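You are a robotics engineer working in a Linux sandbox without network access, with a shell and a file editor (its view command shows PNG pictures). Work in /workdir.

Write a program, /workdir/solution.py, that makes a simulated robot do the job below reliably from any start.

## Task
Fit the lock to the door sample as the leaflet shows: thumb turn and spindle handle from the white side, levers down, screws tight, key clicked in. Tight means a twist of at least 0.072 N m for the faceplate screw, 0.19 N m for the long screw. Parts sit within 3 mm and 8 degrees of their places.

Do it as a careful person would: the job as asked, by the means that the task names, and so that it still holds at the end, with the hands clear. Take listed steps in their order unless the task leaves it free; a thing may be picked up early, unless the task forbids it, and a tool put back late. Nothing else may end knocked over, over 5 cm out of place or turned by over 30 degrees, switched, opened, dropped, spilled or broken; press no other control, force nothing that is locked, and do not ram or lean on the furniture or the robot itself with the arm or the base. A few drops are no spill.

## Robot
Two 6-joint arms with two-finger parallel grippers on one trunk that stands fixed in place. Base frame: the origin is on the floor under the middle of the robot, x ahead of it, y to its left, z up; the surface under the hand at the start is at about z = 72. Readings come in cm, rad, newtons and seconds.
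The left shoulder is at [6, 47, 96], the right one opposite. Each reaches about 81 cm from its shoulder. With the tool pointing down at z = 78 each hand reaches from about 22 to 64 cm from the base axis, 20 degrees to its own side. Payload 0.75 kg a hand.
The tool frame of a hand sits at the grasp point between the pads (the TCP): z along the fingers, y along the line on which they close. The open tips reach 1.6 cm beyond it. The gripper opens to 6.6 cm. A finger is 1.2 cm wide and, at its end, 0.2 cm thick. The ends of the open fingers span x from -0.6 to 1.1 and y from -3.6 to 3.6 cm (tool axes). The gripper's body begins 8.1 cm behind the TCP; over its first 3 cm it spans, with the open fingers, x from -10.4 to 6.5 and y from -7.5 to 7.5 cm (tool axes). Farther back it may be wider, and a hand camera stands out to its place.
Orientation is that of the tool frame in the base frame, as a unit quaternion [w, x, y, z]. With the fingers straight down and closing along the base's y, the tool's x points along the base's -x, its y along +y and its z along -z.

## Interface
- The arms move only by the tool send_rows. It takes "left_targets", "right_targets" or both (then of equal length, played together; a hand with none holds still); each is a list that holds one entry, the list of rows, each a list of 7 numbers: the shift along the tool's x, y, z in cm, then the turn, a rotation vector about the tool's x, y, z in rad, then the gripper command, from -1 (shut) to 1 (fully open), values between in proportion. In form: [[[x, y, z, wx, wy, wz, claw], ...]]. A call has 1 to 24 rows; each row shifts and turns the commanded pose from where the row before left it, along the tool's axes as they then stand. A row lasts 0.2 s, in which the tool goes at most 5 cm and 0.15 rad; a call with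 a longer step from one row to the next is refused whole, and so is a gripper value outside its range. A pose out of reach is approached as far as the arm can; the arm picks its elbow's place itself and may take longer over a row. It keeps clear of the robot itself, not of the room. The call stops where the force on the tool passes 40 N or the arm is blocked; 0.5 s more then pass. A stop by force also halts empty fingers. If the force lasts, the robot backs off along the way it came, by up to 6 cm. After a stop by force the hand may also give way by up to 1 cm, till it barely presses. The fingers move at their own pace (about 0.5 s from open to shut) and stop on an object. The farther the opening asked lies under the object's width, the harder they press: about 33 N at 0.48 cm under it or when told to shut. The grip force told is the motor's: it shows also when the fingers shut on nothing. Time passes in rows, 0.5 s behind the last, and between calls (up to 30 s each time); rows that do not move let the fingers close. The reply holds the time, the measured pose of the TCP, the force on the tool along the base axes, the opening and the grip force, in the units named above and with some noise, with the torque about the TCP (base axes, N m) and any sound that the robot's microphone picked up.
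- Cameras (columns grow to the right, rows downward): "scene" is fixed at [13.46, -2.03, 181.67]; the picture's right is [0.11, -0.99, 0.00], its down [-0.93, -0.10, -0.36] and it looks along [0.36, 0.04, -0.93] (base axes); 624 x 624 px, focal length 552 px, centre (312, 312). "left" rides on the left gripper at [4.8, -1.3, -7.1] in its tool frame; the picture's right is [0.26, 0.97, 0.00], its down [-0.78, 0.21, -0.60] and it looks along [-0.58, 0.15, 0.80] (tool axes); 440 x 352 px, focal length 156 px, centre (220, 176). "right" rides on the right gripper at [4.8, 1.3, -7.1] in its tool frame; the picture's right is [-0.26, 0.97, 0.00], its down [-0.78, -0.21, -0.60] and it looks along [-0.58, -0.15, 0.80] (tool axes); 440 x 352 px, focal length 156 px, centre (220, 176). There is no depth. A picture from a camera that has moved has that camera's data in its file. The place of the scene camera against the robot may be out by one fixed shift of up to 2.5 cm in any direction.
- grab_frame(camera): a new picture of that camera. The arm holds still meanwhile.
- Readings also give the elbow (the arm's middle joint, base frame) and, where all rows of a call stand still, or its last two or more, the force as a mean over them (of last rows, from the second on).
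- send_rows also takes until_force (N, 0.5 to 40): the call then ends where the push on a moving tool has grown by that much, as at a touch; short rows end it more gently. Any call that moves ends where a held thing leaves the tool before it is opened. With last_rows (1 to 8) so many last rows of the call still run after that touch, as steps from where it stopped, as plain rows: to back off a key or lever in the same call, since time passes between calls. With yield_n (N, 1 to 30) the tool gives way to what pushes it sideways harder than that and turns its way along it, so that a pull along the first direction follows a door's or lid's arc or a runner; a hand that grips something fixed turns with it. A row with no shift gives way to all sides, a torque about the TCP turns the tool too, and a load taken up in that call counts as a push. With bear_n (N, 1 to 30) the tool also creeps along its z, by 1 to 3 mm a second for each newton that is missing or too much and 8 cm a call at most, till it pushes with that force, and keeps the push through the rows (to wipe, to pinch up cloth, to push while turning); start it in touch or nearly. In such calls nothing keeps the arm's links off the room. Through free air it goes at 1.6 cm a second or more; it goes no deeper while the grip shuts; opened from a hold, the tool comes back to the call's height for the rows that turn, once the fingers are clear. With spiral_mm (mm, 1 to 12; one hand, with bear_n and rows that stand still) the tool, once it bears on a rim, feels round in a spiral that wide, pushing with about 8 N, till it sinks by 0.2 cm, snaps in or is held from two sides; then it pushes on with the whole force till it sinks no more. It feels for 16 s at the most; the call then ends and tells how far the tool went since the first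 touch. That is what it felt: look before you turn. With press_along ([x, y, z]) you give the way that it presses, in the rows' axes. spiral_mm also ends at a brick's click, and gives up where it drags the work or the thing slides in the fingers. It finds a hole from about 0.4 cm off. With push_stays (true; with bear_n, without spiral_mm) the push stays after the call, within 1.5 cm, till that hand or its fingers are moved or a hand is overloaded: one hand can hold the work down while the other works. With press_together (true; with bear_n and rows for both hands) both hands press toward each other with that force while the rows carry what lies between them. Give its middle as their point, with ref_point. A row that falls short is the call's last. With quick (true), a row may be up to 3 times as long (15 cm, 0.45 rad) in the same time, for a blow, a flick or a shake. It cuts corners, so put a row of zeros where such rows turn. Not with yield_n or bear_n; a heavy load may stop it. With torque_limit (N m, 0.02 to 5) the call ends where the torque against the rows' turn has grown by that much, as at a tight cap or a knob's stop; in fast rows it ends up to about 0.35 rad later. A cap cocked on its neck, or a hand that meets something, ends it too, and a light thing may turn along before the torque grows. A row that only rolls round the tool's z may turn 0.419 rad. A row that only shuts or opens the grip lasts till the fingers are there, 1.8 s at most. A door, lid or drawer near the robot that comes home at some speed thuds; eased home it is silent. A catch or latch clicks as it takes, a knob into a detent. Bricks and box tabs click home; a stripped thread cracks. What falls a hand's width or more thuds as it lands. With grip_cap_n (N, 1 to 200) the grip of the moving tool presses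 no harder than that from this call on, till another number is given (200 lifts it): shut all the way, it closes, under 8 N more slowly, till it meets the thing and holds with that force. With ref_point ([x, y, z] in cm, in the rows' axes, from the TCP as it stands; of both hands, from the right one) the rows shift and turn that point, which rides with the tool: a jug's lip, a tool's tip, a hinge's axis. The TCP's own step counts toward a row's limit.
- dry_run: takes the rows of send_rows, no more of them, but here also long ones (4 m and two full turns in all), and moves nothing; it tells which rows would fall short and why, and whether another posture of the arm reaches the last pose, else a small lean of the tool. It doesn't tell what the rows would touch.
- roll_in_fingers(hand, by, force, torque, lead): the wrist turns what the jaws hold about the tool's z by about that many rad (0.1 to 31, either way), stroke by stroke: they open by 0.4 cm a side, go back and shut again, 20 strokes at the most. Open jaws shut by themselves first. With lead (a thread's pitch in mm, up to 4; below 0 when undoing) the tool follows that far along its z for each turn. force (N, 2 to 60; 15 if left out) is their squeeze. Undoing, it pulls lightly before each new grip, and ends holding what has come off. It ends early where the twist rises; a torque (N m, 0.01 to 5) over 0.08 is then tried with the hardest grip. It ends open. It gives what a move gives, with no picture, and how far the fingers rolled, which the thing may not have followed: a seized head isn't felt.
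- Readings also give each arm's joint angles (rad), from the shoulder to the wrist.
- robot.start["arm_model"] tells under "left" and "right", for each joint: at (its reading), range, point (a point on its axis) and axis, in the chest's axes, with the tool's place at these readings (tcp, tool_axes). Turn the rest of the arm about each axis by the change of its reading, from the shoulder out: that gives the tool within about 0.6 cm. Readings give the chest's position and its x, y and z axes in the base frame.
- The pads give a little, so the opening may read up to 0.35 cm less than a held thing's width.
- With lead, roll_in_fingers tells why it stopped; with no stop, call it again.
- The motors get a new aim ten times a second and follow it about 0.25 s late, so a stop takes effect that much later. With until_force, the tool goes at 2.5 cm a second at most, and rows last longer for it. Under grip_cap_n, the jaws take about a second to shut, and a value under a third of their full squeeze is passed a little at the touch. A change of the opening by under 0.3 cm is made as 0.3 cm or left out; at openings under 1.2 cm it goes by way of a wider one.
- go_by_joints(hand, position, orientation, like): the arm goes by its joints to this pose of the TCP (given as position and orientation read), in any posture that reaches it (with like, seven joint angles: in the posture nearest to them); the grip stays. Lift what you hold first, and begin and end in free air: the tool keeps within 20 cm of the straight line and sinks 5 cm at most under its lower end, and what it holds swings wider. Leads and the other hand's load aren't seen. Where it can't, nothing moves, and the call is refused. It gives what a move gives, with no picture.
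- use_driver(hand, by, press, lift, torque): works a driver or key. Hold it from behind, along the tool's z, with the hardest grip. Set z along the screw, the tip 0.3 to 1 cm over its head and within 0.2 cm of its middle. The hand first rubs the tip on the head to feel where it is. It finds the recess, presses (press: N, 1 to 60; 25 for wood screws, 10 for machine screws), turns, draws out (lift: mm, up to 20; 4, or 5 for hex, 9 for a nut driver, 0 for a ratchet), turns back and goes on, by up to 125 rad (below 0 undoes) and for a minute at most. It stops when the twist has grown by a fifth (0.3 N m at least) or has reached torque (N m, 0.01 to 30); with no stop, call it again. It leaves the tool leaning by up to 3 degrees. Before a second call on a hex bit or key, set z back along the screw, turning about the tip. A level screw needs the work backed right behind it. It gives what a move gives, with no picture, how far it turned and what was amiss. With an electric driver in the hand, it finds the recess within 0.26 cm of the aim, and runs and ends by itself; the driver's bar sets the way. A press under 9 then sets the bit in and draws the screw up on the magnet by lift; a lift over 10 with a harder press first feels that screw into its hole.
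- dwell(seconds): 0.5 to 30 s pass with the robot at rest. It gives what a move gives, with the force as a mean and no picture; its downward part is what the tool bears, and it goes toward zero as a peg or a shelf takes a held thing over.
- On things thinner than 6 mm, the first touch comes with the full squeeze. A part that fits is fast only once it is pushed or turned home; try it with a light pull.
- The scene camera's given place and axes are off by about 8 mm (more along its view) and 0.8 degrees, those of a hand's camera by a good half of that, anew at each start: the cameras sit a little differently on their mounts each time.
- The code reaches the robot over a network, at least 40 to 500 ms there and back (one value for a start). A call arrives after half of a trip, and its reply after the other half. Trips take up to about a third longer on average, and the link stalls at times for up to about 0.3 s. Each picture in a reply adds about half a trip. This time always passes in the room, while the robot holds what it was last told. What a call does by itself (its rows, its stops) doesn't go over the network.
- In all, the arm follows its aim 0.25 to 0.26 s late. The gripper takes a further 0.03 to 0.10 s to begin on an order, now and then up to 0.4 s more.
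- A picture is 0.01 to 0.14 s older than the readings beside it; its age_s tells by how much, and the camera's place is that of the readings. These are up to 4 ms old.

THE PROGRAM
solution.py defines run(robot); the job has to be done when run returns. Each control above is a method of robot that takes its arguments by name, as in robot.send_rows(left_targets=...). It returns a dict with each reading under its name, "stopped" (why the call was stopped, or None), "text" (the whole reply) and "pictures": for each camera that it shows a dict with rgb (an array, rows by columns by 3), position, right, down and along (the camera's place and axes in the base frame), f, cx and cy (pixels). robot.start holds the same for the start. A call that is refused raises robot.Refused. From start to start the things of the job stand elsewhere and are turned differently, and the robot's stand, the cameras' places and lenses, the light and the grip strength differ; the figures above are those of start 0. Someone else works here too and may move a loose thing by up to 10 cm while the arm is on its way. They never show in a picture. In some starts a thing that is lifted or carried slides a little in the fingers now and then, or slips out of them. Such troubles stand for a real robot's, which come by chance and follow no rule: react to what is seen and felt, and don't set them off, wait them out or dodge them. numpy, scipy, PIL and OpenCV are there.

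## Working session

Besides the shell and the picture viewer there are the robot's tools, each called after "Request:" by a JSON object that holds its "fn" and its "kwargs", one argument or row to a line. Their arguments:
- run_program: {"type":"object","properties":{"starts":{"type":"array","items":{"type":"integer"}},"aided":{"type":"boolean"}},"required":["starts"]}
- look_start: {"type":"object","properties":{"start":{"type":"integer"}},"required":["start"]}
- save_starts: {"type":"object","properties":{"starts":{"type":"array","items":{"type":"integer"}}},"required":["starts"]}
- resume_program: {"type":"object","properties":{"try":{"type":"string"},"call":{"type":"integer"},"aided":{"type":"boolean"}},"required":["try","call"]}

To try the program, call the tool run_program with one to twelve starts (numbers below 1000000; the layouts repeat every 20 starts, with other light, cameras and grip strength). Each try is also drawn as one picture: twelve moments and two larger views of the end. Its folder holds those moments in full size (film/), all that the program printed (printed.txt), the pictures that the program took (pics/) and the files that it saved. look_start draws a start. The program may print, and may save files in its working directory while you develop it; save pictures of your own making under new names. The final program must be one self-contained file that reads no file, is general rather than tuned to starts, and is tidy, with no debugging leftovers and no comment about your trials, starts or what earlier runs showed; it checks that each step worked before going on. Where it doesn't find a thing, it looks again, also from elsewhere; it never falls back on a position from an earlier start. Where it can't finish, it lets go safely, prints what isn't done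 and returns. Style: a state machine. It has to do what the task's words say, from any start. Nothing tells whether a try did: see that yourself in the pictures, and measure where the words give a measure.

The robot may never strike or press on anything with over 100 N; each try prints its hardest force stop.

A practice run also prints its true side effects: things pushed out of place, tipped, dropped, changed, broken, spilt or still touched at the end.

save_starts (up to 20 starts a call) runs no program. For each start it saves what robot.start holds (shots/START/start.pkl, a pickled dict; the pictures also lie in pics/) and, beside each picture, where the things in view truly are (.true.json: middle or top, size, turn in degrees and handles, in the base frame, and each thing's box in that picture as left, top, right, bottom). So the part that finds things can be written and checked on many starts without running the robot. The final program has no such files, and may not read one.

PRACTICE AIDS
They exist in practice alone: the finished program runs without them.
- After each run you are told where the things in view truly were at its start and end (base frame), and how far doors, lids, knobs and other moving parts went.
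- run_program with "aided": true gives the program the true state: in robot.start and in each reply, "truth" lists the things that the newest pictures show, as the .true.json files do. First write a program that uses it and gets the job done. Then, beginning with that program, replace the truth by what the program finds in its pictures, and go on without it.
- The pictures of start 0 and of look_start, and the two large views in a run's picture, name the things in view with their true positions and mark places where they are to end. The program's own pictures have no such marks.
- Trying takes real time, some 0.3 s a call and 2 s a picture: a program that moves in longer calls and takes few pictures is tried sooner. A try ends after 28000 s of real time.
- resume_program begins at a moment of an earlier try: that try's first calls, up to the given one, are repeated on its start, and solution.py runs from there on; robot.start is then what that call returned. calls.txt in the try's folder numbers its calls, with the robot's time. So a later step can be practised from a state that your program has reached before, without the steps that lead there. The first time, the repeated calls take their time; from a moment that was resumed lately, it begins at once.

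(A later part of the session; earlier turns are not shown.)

View /workdir/v/a.png

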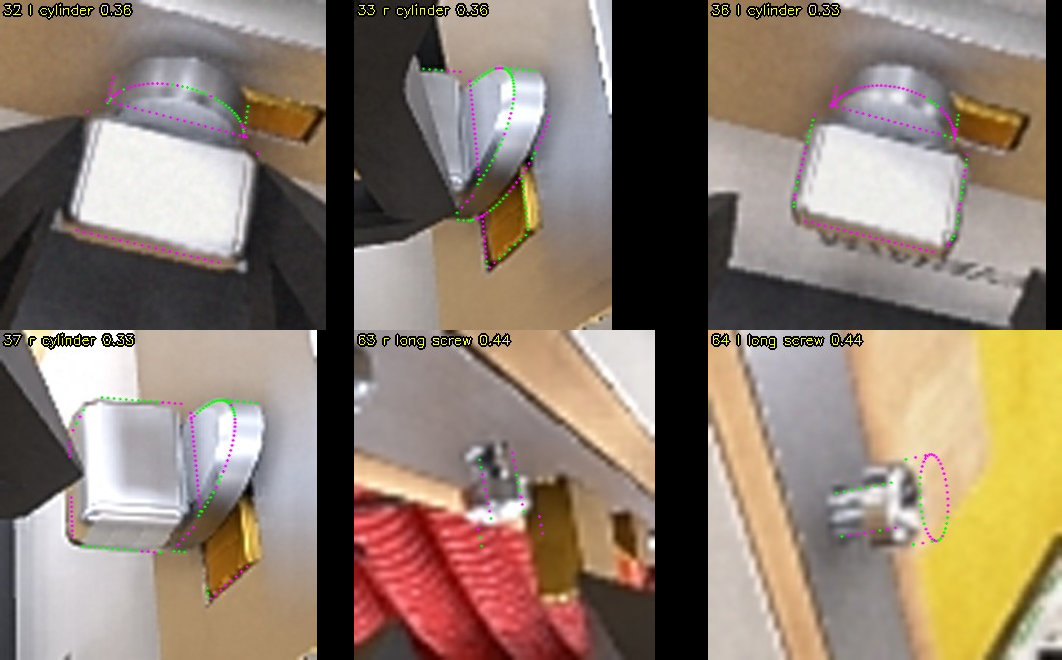

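Request:
{"fn": "resume_program", "kwargs": {
  "try": "064_start13",
  "call": 495,
  "aided": true
}}

```text
start 13: the program ran to its end; ended at 1287 s after 175 calls; force stops 0; side effects: none; picture: runs/067_start13/film.png
truly, at the start (base frame, cm): mortise lock middle [55.0, 16.9, 77.5], turned -77.0 degrees; lock cylinder middle [58.9, 38.3, 74.5], turned 167.0 degrees; spindle handle middle [39.2, 31.4, 72.9], turned -8.0 degrees; socket handle middle [52.8, -22.2, 72.9], turned -16.0 degrees; door key middle [70.2, -19.8, 74.4], turned -86.0 degrees; faceplate screw middle [48.0, -34.1, 76.8], turned -104.0 degrees; faceplate screw middle [47.0, -38.0, 76.8], turned -104.0 degrees; long screw middle [46.1, -41.9, 75.4], turned -104.0 degrees; door sample middle [57.0, -5.0, 81.2], turned -90.0 degrees; screw stand middle [47.0, -38.0, 74.2], turned -104.0 degrees; electric cross screwdriver middle [64.8, -35.8, 87.9], turned -71.0 degrees; lock holder middle [55.0, 16.9, 74.0], turned -77.0 degrees
truly, at the end (base frame, cm): mortise lock middle [52.9, -4.8, 87.7], turned -89.0 degrees; lock cylinder middle [49.0, -3.2, 85.4], turned -92.0 degrees; spindle handle middle [56.5, -2.7, 80.5], turned -90.0 degrees; socket handle middle [56.4, -10.6, 80.5], turned 90.0 degrees; door key middle [49.5, -8.0, 85.5], turned -63.0 degrees; faceplate screw middle [42.9, -4.9, 89.7], turned 134.0 degrees; long screw middle [47.7, -4.8, 88.0], turned 170.0 degrees; screw stand middle [47.0, -38.0, 74.2], turned -105.0 degrees; electric cross screwdriver middle [64.7, -35.6, 87.9], turned -54.0 degrees; cylinder rest middle [58.6, 37.2, 73.0], turned -126.0 degrees
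truly, parts that move: way bar (green end pushed in: it drives in; red: o slides from -5 (shut) to 5 (open) mm: 5 at the start, 5 to 5 on the way, 5 at the end; electric cross screwdriver shaft turns from 0 (shut) to 360 (open) degrees: -6868.5 at the start, -6868.5 to -6868.5 on the way, -6868.5 at the end
 took r socket handle w1.80 16/90d q[ 0.5  0.8  1.3 -0.   1.   0.7]
 took l socket handle w1.60 -111/18u q[0.6 0.8 0.9 1.2 1.4 0.9]
  [526] right hand out of reach, approached as far as the arm can: row 4 (row 4: the arm can't take that pose from this posture; short by 1.2 cm and 0.087 rad)
 took r socket handle w1.66 70/20u q[ 0.8  0.3  1.8 -1.2 -0.4 -1.9]
 enter [ 0.01  0.2  -0.39] [ 0.15  0.22 -0.02] 89/38u
 enter [-0.01  0.02 -0.31] [-0.01  0.03  0.45] 89/38u
 slide 0.65@1(-1,-0) 0.31@0(0,1)
 press 0.32@2(0,2) 0.29@3(0,2) 0.25@5(-0,2) 0.24@6(-0,2)
  fit37 c586 r spindle handle 0.00/0 [0.00 0.00 0.00 | 0.0 0.0 0.0] chi 0.0 UNSEEN
  fit38 c586 r socket handle 0.78/73 [0.07 -0.01 0.00 | 0.6 -0.4 -1.6] chi 0.6 SHIFT(0.69)
 seat [-0.    0.18 -0.19] [[56.4, -10.7, 80.7], [53.0, -4.7, 81.2]]
[([56.5, -2.7, 80.5], -90.0, 90), ([56.4, -10.6, 80.5], 89.0, 91), ([53.0, -4.7, 81.2], -89.0, 0)]
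== socket  call 596  t=1159.2  cpu 32
 took r key w5.48 18/44d q[ 0.4  1.1  1.  -0.3  0.3  0.5]
 took l key w0.14 -112/8u q[0.7 0.7 1.1 1.5 1.2 1.1]
 took r key w2.38 104/14u q[0.6 0.5 1.5 1.5 1.2 0.8]
 enter [-0.06 -0.09 -0.28] [-0.04  0.02  0.58] 91/34u
 slide 1.67@1(-1,0) 1.39@0(1,1) 1.07@0(1,1) 0.77@1(1,1) 0.64@1(0,1) 0.43@2(0,1)
  [659] heard: snap
 press 0.40@2(0,1) 0.13@3(0,1) -0.04@5(-0,1) -0.07@7(-0,1)
  fit73 c663 rl cylinder 0.28/17 [-0.00 -0.01 -0.01 | 0.0 0.0 -0.0] chi 0.4 UNSEEN
 seat [-0.01  0.06  0.1 ] [[49.5, -8.0, 85.4], [53.0, -4.7, 81.2], [70.2, -20.0, 73.0]]
[([49.5, -8.0, 85.5], -63.0, 89), ([53.0, -4.7, 81.2], -89.0, 0), ([70.2, -20.0, 73.0], -86.0, 0)]
== key  call 670  t=1286.6  cpu 54
cpu 54
```

```bash
cd /workdir && ls && wc -l src/*.py
```

```text
bot.py
dev.py
e0.py
e1.py
e2.py
e3.py
ed.py
fs.py
hooks.py
kin.py
lay.py
ld.py
main.py
mdl.py
mk.py
mont.py
old
pics
runs
sheet.py
shots
solution.py
src
start0
t_b.py
t_d.py
t_f.py
t_h.py
t_p.py
t_q.py
t_r.py
t_s.py
t_x.py
v
   95 src/10_geometry.py
  151 src/20_shape.py
  185 src/30_models.py
  231 src/40_vision.py
  132 src/50_scene.py
   82 src/55_kinematics.py
  386 src/58_arm.py
  182 src/60_grasps.py
  212 src/70_job.py
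  231 src/80_steps.py
 1887 total
```

```bash
cd /workdir && cat src/10_geometry.py src/20_shape.py src/30_models.py
```

```text
import cv2
import numpy as np
from scipy.sparse.csgraph import dijkstra
from scipy.spatial.distance import cdist
from scipy.spatial.transform import Rotation
from scipy.special import erfcx

# ----------------------------------------------------------------------------
# Geometry. Lengths are in cm, poses are 4 x 4 matrices.
# ----------------------------------------------------------------------------

X, Y, Z = np.eye(3)
DEG = np.pi / 180
BENCH = 72.0


def unit(v):
    v = np.asarray(v, float)
    return v / np.maximum(np.linalg.norm(v, axis=-1, keepdims=True), 1e-9)


def turn(vector):
    """The rotation matrix of a rotation vector."""
    return cv2.Rodrigues(np.array(vector, float))[0]


def turn_vector(matrix):
    return Rotation.from_matrix(matrix).as_rotvec()


def pose(position=(0, 0, 0), rotation=None):
    result = np.eye(4)
    result[:3, 3] = position
    if rotation is not None:
        result[:3, :3] = rotation
    return result


def inverse(p):
    return pose(-p[:3, :3].T @ p[:3, 3], p[:3, :3].T)


def place(p, points):
    """Points carried by a pose, or by each of an array of poses."""
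    shift = p[:3, 3] if p.ndim == 2 else p[..., None, :3, 3]
    return np.asarray(points, float) @ np.swapaxes(p[..., :3, :3], -1, -2) + shift


def axes(z, x):
    """The rotation whose z is along z and whose x is as near to x as that allows."""
    z = unit(z)
    x = unit(np.asarray(x, float) - z * np.dot(x, z))
    return np.column_stack([x, np.cross(z, x), z])


def nudged(p, step):
    """The pose shifted by step[:3] and turned about its own origin by step[3:]."""
    return pose(p[:3, 3] + step[:3], turn(step[3:]) @ p[:3, :3])


def shifted(p, shift):
    return pose(p[:3, 3] + shift, p[:3, :3])


def difference(a, b):
    """The step that takes pose b to pose a."""
    return np.r_[a[:3, 3] - b[:3, 3], turn_vector(a[:3, :3] @ b[:3, :3].T)]


def between(a, b, share):
    return nudged(a, share * difference(b, a))


def heading(p):
    return np.arctan2(p[1, 0], p[0, 0])


def cross_matrix(v):
    return np.array([[0, -v[2], v[1]], [v[2], 0, -v[0]], [-v[1], v[0], 0]])


def carry(lever):
    """Maps a step at one point of a body to the step at the point `lever` away."""
    result = np.eye(6)
    result[:3, 3:] = -cross_matrix(lever)
    return result


def doubt(shift, angle, rotation=None, lever=(0, 0, 0)):
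    """Covariance of a step: cm and degrees along given axes, at `lever` from the pivot."""
    basis = np.diag(np.r_[np.ones(3) * shift, np.ones(3) * angle * DEG] + 1e-5)
    if rotation is not None:
        basis = np.kron(np.eye(2), rotation) @ basis
    basis = carry(lever) @ basis
    return basis @ basis.T


# ----------------------------------------------------------------------------
# Shapes: the edges that a camera sees of a thing, and the solids that hide them.
# ----------------------------------------------------------------------------

# What changes across an edge, from inside to outside, in (light, red - blue, red - green).
ANY, DARK, GREY, WARM, RED, BRIGHT = range(6)
CUES = np.array([[0, 0, 0], [1, 0, 0], [0, 1, 0], [0, -1, 0], [0, 0, -1], [-1, 0, 0]], np.float32)


class Shape:
    STEP = 0.2
    LEAST = 0.5     # the share of its edges that a picture must show

    def __init__(self):
        self.marks = np.zeros((0, 18))   # point, tangent, two face normals, outward, cue, weight, length
        self.rods = np.zeros((0, 17))    # centre, tangent, two face normals, radius, taper, cue, weight, length
        self.solids = []                 # (pose, half sizes, is it round about its z)

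    def mark(self, points, tangents, faces, outward, cue, weight, length):
        rows = np.zeros((len(points), 18))
        for i, part in enumerate((points, tangents, faces[0], faces[1], outward)):
            rows[:, 3 * i:3 * i + 3] = part
        rows[:, 15:] = cue, weight, length
        self.marks = np.vstack([self.marks, rows])

    def spaced(self, a, b):
        a, b = np.array(a, float), np.array(b, float)
        length = np.linalg.norm(b - a)
        count = max(2, int(length / self.STEP + 0.3))
        return a + (np.arange(count)[:, None] + 0.5) / count * (b - a), unit(b - a), length / count

    def edge(self, a, b, face, other, cue=ANY, weight=1.0):
        """A straight edge between two faces."""
        points, tangent, length = self.spaced(a, b)
        self.mark(points, tangent, (face, other), unit(np.add(face, other)), cue, weight, length)

    def border(self, a, b, face, outward, cue=ANY, weight=1.0):
        """A straight border of a patch or hole that lies in a face."""
        points, tangent, length = self.spaced(a, b)
        self.mark(points, tangent, (face, face), outward, cue, weight, length)

    def outline(self, corners, face, cue=ANY, weight=1.0, closed=True):
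        corners = np.array(corners, float)
        for a, b in list(zip(corners, np.roll(corners, -1, 0)))[:None if closed else -1]:
            outward = unit(np.cross(b - a, face))
            self.border(a, b, face, outward * np.sign(outward @ (a - corners.mean(0))), cue, weight)

    def ring(self, centre, face, radius, cue=DARK, weight=1.0, rim=False, arc=np.pi):
        """A round hole in a face or, with rim, the rim of a round end; arc counts from x."""
        frame = axes(face, X if abs(face[0]) < 0.9 else Y)
        count = max(12, int(2 * arc * radius / self.STEP * 1.5))
        angles = ((np.arange(count) + 0.5) / count * 2 - 1) * arc
        outward = np.outer(np.cos(angles), frame[:, 0]) + np.outer(np.sin(angles), frame[:, 1])
        self.mark(np.add(centre, radius * outward), np.cross(face, outward),
                  (face, outward if rim else face), unit(outward + face) if rim else outward,
                  cue, weight, 2 * arc * radius / count)

    def box(self, low, high):
        low, high = np.minimum(low, high), np.maximum(low, high)
        self.solids.append((pose((low + high) / 2), (high - low) / 2, False))

    def block(self, low, high, cue=ANY, weight=1.0, without=(), rounding=0.0):
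        """A box with its edges, but for those of the faces whose normals are in `without`."""
        low, high = np.minimum(low, high), np.maximum(low, high)
        self.box(low + 0.3 * rounding, high - 0.3 * rounding)
        low, high = low + rounding, high - rounding
        for along in range(3):
            i, j = (along + 1) % 3, (along + 2) % 3
            for si, sj in ((-1, -1), (-1, 1), (1, -1), (1, 1)):
                faces = si * np.eye(3)[i], sj * np.eye(3)[j]
                if any(face @ normal > 0.5 for face in faces for normal in without):
                    continue
                a = np.where(faces[0] + faces[1] > 0, high, low)
                b = np.where(np.eye(3)[along] > 0, high, a)
                if rounding:
                    self.rod(a, b, rounding, cue, weight, faces)
                else:
                    self.edge(a, b, *faces, cue, weight)

    def rod(self, a, b, radius, cue=ANY, weight=1.0, faces=None, taper=0.0):
        """A round bar or cone, or a rounded edge between two faces; its outline depends on the view."""
        points, tangent, length = self.spaced(a, b)
        rows = np.zeros((len(points), 17))
        rows[:, :3], rows[:, 3:6], rows[:, 13:] = points, tangent, (taper, cue, weight, length)
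        rows[:, 12] = radius + taper * (points - a) @ tangent
        rows[:, 6:12] = np.ravel(faces) if faces else 0
        self.rods = np.vstack([self.rods, rows])
        if not faces:
            frame = axes(tangent, X if abs(tangent[0]) < 0.9 else Y)
            half = np.array([radius, radius, length * len(points) / 2])
            self.solids.append((pose(points.mean(0), frame), half, True))

    def joined(self, other, where):
        """This shape together with another that sits at a pose in it."""
        result, marks, rods = Shape(), other.marks.copy(), other.rods.copy()
        for rows, vectors in ((marks, 5), (rods, 4)):
            for i in range(vectors):
                rows[:, 3 * i:3 * i + 3] = rows[:, 3 * i:3 * i + 3] @ where[:3, :3].T
            rows[:, :3] += where[:3, 3]
        result.marks, result.rods = np.vstack([self.marks, marks]), np.vstack([self.rods, rods])
        result.solids = self.solids + other.solids_at(where)
        return result

    def solids_at(self, where):
        return [(where @ frame, half, is_round) for frame, half, is_round in self.solids]

    def balls(self, where):
        """Small balls (x, y, z, radius) along the edges."""
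        rows = np.vstack([np.column_stack([self.marks[:, :3], np.full(len(self.marks), 0.1)]), self.rods[:, [0, 1, 2, 12]]])
        rows = rows[np.argsort(-np.linalg.norm(rows[:, :3] - rows[:, :3].mean(0), axis=1))]
        rows = rows[np.unique(np.round(rows[:, :3] / 2.2), axis=0, return_index=True)[1]]
        return np.column_stack([place(where, rows[:, :3]), rows[:, 3]])

    def edges_from(self, eye):
        """Rows of point, tangent, outward, cue, weight, length; and which of them face the eye."""
        m, r = self.marks, self.rods
        view = unit(eye - m[:, :3])
        one, two = (view * m[:, 6:9]).sum(1), (view * m[:, 9:12]).sum(1)
        flat = (m[:, 6:9] == m[:, 9:12]).all(1)
        crease = ~flat & (np.minimum(one, two) > 0.05)
        rows = [np.column_stack([m[:, :6], m[:, 12:15], np.where(crease, ANY, m[:, 15]),
                                 m[:, 16] * np.where(crease, 0.4, 1.0), m[:, 17]])]
        facing = [np.maximum(one, two) > np.where(flat, 0.2, 0.03)]
        across = eye - r[:, :3]
        across -= r[:, 3:6] * (across * r[:, 3:6]).sum(1, keepdims=True)
        lean = np.minimum(r[:, 12:13] / (np.linalg.norm(across, axis=1, keepdims=True) + 1e-9), 1.0)
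        for side in (-1, 1):
            outward = lean * unit(across) + side * np.sqrt(1 - lean ** 2) * np.cross(r[:, 3:6], unit(across))
            rows.append(np.column_stack([r[:, :3] + r[:, 12:13] * outward, r[:, 3:6] + r[:, 13:14] * outward, outward, r[:, 14:]]))
            within = np.minimum((outward * r[:, 6:9]).sum(1), (outward * r[:, 9:12]).sum(1)) >= 0
            facing.append(within & (lean[:, 0] < 0.8))
        return np.vstack(rows), np.concatenate(facing)


def hidden(eye, points, solids, inset=0.02):
    """Which of the points lie behind one of the solids."""
    result = np.zeros(len(points), bool)
    for frame, half, is_round in solids:
        half = half - inset
        start = (eye - frame[:3, 3]) @ frame[:3, :3]
        ray = (points - eye) @ frame[:3, :3] + 1e-12
        first, last = (-half - start) / ray, (half - start) / ray
        enter, leave = np.minimum(first, last).max(1), np.maximum(first, last).min(1)
        if is_round:
            a, b = (ray[:, :2] ** 2).sum(1), ray[:, :2] @ start[:2]
            root = np.sqrt(np.maximum(b * b - a * (start[:2] @ start[:2] - half[0] ** 2), 0))
            enter, leave = np.maximum(enter, (-b - root) / a), np.minimum(leave, (root - b) / a)
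        result |= np.maximum(enter, 0) < np.minimum(leave, 1)
    return result


# ----------------------------------------------------------------------------
# The things of the job.
# ----------------------------------------------------------------------------

DOOR_TOP, PLATE_FACE, HOLE_HEIGHT, PROUD = 18.5, 2.92, 13.5, 0.9
PILOT_X, LONG_SCREW_X, SPINDLE_X, CYLINDER_X = 10.1, -5.2, 3.5, -3.5
NECK, BEND, LEVER, TUBE, SPINDLE = 4.65, 1.38, 10.85, 0.95, 7.6
FINGERTIP = np.array([0.35, 0, 1.1])


def door_shape(lock_in=False):
    """Origin under the middle of the base; y to the white side, x to the spindle's end."""
    s, floor = Shape(), DOOR_TOP - 0.3
    s.block((-14.5, -8.5, 0), (14.5, 8.5, 1.9), DARK, 0.5, without=[-Z])
    s.block((-13.52, -1.97, 1.9), (13.52, 1.97, floor), without=[Z])
    if not lock_in:
        s.outline([(-11.62, -1.2, DOOR_TOP), (11.62, -1.2, DOOR_TOP),
                   (11.62, 1.2, DOOR_TOP), (-11.62, 1.2, DOOR_TOP)], Z, ANY, 0.5)
        s.outline([(-7.66, -0.8, floor), (7.66, -0.8, floor), (7.66, 0.8, floor), (-7.66, 0.8, floor)], Z, DARK)
    for side in (-1, 1):
        face = side * PLATE_FACE
        s.edge((-13.52, side * 1.97, DOOR_TOP), (13.52, side * 1.97, DOOR_TOP), Z, side * Y)
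        s.edge((side * 13.52, -1.97, DOOR_TOP), (side * 13.52, 1.97, DOOR_TOP), Z, side * X)
        s.box((-13.52, side * 1.2, floor), (13.52, side * 1.97, DOOR_TOP))
        s.box((side * 11.62, -1.97, floor), (side * 13.52, 1.97, DOOR_TOP))
        s.box((-8.5, side * 1.97, 11.5), (7.5, face, 15.5))
        s.outline([(-8.5, face, 11.5), (7.5, face, 11.5), (7.5, face, 15.5), (-8.5, face, 15.5)], side * Y)
        s.ring((SPINDLE_X, face, HOLE_HEIGHT), side * Y, 0.7, DARK, 2)
        s.ring((CYLINDER_X, face, HOLE_HEIGHT), side * Y, 0.93, DARK, 2, arc=2.4)
        s.outline([(-4.2, face, 12.91), (-6.08, face, 12.91), (-6.08, face, 14.09), (-4.2, face, 14.09)],
                  side * Y, DARK, 2, closed=False)
        if not lock_in:
            s.ring((side * PILOT_X, 0, floor), Z, 0.25, DARK, 2)
    return s


def lock_shape():
    """Origin in the middle of the faceplate's top; x to the latch."""
    s = Shape()
    s.box((-11.5, -1.11, -0.3), (11.5, 1.11, 0))
    s.outline([(-11.5, -1.11, 0), (11.5, -1.11, 0), (11.5, 1.11, 0), (-11.5, 1.11, 0)], Z)
    s.ring((LONG_SCREW_X, 0, 0), Z, 0.28, DARK, 2)
    s.block((-2.15, -0.4, 0), (1.38, 0.4, 1.97), WARM, 2)
    s.border((4.3, -0.28, 1), (7.25, -0.28, 1), Z, -Y, WARM)
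    s.border((4.3, 0.28, 0), (7.25, 0.28, 0), Z, Y, WARM)
    s.box((4.3, -0.28, 0), (7.25, 0, 0.8))
    for side, x in ((-1, 4.3), (1, 7.25)):
        s.ring((side * PILOT_X, 0, 0), Z, 0.3, ANY, 2)
        s.border((x, 0.28, 0), (x, -0.28, 1), unit(Y + Z), side * X, WARM)
    s.block((-7.5, -0.65, -7.4), (7.5, 0.65, -0.3), without=[Z])
    return s


def cylinder_shape():
    """Origin on the barrel's axis beside the screw hole; y to the thumb turn, x away from the tail."""
    s = Shape()
    s.STEP = 0.12
    s.rod((0, -2.75, 0), (0, 3.0, 0), 0.79, WARM)
    s.ring((0, -3.1, 0), -Y, 0.76, WARM, rim=True, arc=2.5)
    s.block((-2.47, -2.75, -0.48), (-0.6, 3.0, 0.48), WARM, without=[X])
    s.box((-2.4, -3.1, -0.4), (0.6, 0, 0.4))
    s.ring((-1.73, 0, 0.48), Z, 0.35, DARK, 2)
    s.outline([(-0.5, -3.1, -0.14), (0.5, -3.1, -0.14), (0.5, -3.1, 0.14), (-0.5, -3.1, 0.14)], -Y, DARK, 2)
    s.border((-0.65, -2.75, 0.5), (-0.65, 3.0, 0.5), unit(Z - 0.5 * X), X, ANY, 0.7)
    s.rod((0, 3.0, 0), (0, 3.7, 0), 1.24, GREY, 0.5)
    s.ring((0, 3.0, 0), -Y, 1.24, GREY, 0.5, rim=True)
    s.ring((0, 3.7, 0), Y, 1.24, GREY, 0.5, rim=True)
    s.block((-1.5, 3.72, -0.47), (1.5, 5.88, 0.47), GREY, 0.7, rounding=0.2)
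    return s


def key_shape():
    """Origin at the shoulder; y along the blade, z across its flat."""
    s = Shape()
    s.STEP = 0.1
    s.block((-1.25, -2.9, -0.37), (1.25, -0.27, 0.37), RED, rounding=0.2)
    s.box((-0.44, -0.27, -0.11), (0.44, 2.6, 0.11))
    for z in (-0.11, 0.11):
        s.outline([(-0.44, 0.1, z), (-0.44, 2.6, z), (0.44, 2.6, z), (0.44, 0.1, z)], np.sign(z) * Z, GREY, 1.5, False)
    return s


def driver_shape():
    """Origin at the bit's tip; z up the body, x away from the end of the bar that stands out."""
    s = Shape()
    s.block((-2.1, -2.1, 11), (2.1, 2.1, 22), WARM, 0.25, rounding=0.45)
    s.rod((0, 0, 8.6), (0, 0, 11), 1.3, DARK)
    s.ring((0, 0, 8.6), -Z, 1.3, DARK, rim=True)
    s.rod((0, 0, 0.8), (0, 0, 8.6), 0.3)
    s.rod((0, 0, 0), (0, 0, 0.8), 0.08, ANY, 3, taper=0.275)
    s.ring((0, 0, 0), -Z, 0.08, ANY, 3, rim=True)
    for y in (-2.13, 2.13):
        s.outline([(-1.4, y, 11.5), (1.4, y, 11.5), (1.4, y, 19), (-1.4, y, 19)], np.sign(y) * Y, DARK, 0.25)
    s.block((-3.3, -0.39, 9.8), (-1.3, 0.39, 10.6), RED, 0.5, without=[X])
    return s


def screw_shape(length):
    """Origin on top of the head; z up."""
    s = Shape()
    s.STEP, s.length = 0.1, length
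    s.ring((0, 0, 0), Z, 0.43, ANY, 3)
    s.rod((0, 0, -0.35), (0, 0, 0), 0.43)
    s.rod((0, 0, 0.05 - length), (0, 0, -0.35), 0.23, ANY, 2)
    s.ring((0, 0, -length), -Z, 0.21, ANY, 1, rim=True)
    return s


def handle_shape(spindle):
    """Origin at the neck's free end; y along the neck to the bend, the lever along -z."""
    s = Shape()
    path = [(0, NECK + BEND * (np.sin(a) - 1), BEND * (np.cos(a) - 1)) for a in np.linspace(0, np.pi / 2, 4)]
    for a, b in zip([(0, 0, 0), *path], [*path, (0, NECK, -LEVER)]):
        s.rod(a, b, TUBE)
    s.ring((0, 0, 0), -Y, TUBE, ANY, 2, rim=True)
    s.ring((0, NECK, -LEVER), -Z, TUBE, ANY, 2, rim=True)
    if spindle:
        s.block((-0.35, -SPINDLE, -0.35), (0.35, 0, 0.35), without=[Y])
    return s


def block_shape(low, high, weight=0.3):
    s = Shape()
    s.block(low, high, ANY, weight, without=[-Z])
    return s


def tool_block_shape():
    s = block_shape((-3.5, -5.25, 0), (3.5, 5.25, 7))
    s.ring((0, 0, 7), Z, 0.52, DARK, 3)
    return s


def rest_shape(plate, pedestal):
    """A plate on the bench with a pedestal 2 cm high; each is given by two corners."""
    s = block_shape((*plate[0], 0), (*plate[1], 0.5))
    s.box((*pedestal[0], 0.5), (*pedestal[1], 2))
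    return s


def finger_shape(opening):
    """The edges of the fingers that their own camera sees, in the tool's frame."""
    s = Shape()
    s.STEP = 0.1
    for side in (-1, 1):
        def inner(x, z):
            return np.array([x, side * (opening / 2 + 0.105 * (1.6 - z)), z])

        face = unit([0, -side, -0.105])
        s.border(inner(-0.1, 1.62), inner(0.81, 1.62), face, Z, DARK, 2)
        s.border(inner(-0.1, 1.62), inner(-2.56, -5), face, -X, DARK)
        s.border(inner(1.07, -4.27), inner(1.97, -5.22), face, -X, DARK)
        s.border(inner(0.8, -5.51), inner(1.7, -5.51), face, Z, DARK)
        s.border(inner(0.92, -3.5), inner(1.07, -4.27), face, -X, DARK)
        s.border((0.81, side * (opening / 2 + 0.39), 1.62), (1.59, side * (opening / 2 + 1.91), -2.08), X, side * Y, DARK)
        for x in (-1.2, 0.02, 1.23):
            s.ring(inner(x, -6.14), face, 0.1, DARK, 0.5)
    return s


def finger_hull(opening, side):
    corners = np.array([(0.8, 0, 1.6), (-0.2, 0, 1.6), (0.8, 0.35, 1.6), (2.9, 0.7, -5), (2.9, 2.3, -5), (-2.6, 0.7, -5),
                        (2.5, 0.7, -6.5), (2.5, 2.3, -6.5), (-3, 0.7, -6.9), (-3, 2.3, -6.9)])
    return (corners + Y * opening / 2) * [1, side, 1]


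def hand_balls():
    """Balls that fill out the shut gripper: centres, their shifts for each cm of opening, and radii."""
    finger = [((0.15, 0.6), 0.27, 1.35, 0.32), ((-0.1, 0.62), 0.55, 0.45, 0.47), ((-0.35, 0.7), 0.85, -0.7, 0.62),
              ((-0.75, 0.85), 1.2, -2.2, 0.82), ((-1.3, 0, 1.3), 1.4, -4, 0.95), ((-1.7, 1.5), 1.7, -6.2, 1.4)]
    fingers = [(x, side * y, z, r, side / 2) for xs, y, z, r in finger for x in xs for side in (-1, 1)]
    body = [(x, y, -9.7, 1.9, 0) for x in (-2.2, 0, 2.2) for y in (-6, -3, 0, 3, 6)]
    body += [(5, y, -8.3, 1.8, 0) for y in (-1.2, 1.2)] + [(-8.2, y, -10.3, 2.6, 0) for y in (-1.2, 1.2)]
    balls = np.array(fingers + body + [(-4, 0, -13, 2.5, 0), (0, 0, -14, 3.5, 0), (0, 0, -19, 4, 0)])
    return balls[:, :3], np.outer(balls[:, 4], Y), balls[:, 3]


HAND_CENTRES, HAND_SHIFTS, HAND_RADII = hand_balls()


def hands(tools, openings):
    """The centres of the gripper's balls at tool poses and openings."""
    return place(tools, HAND_CENTRES + np.multiply.outer(openings, HAND_SHIFTS))
```

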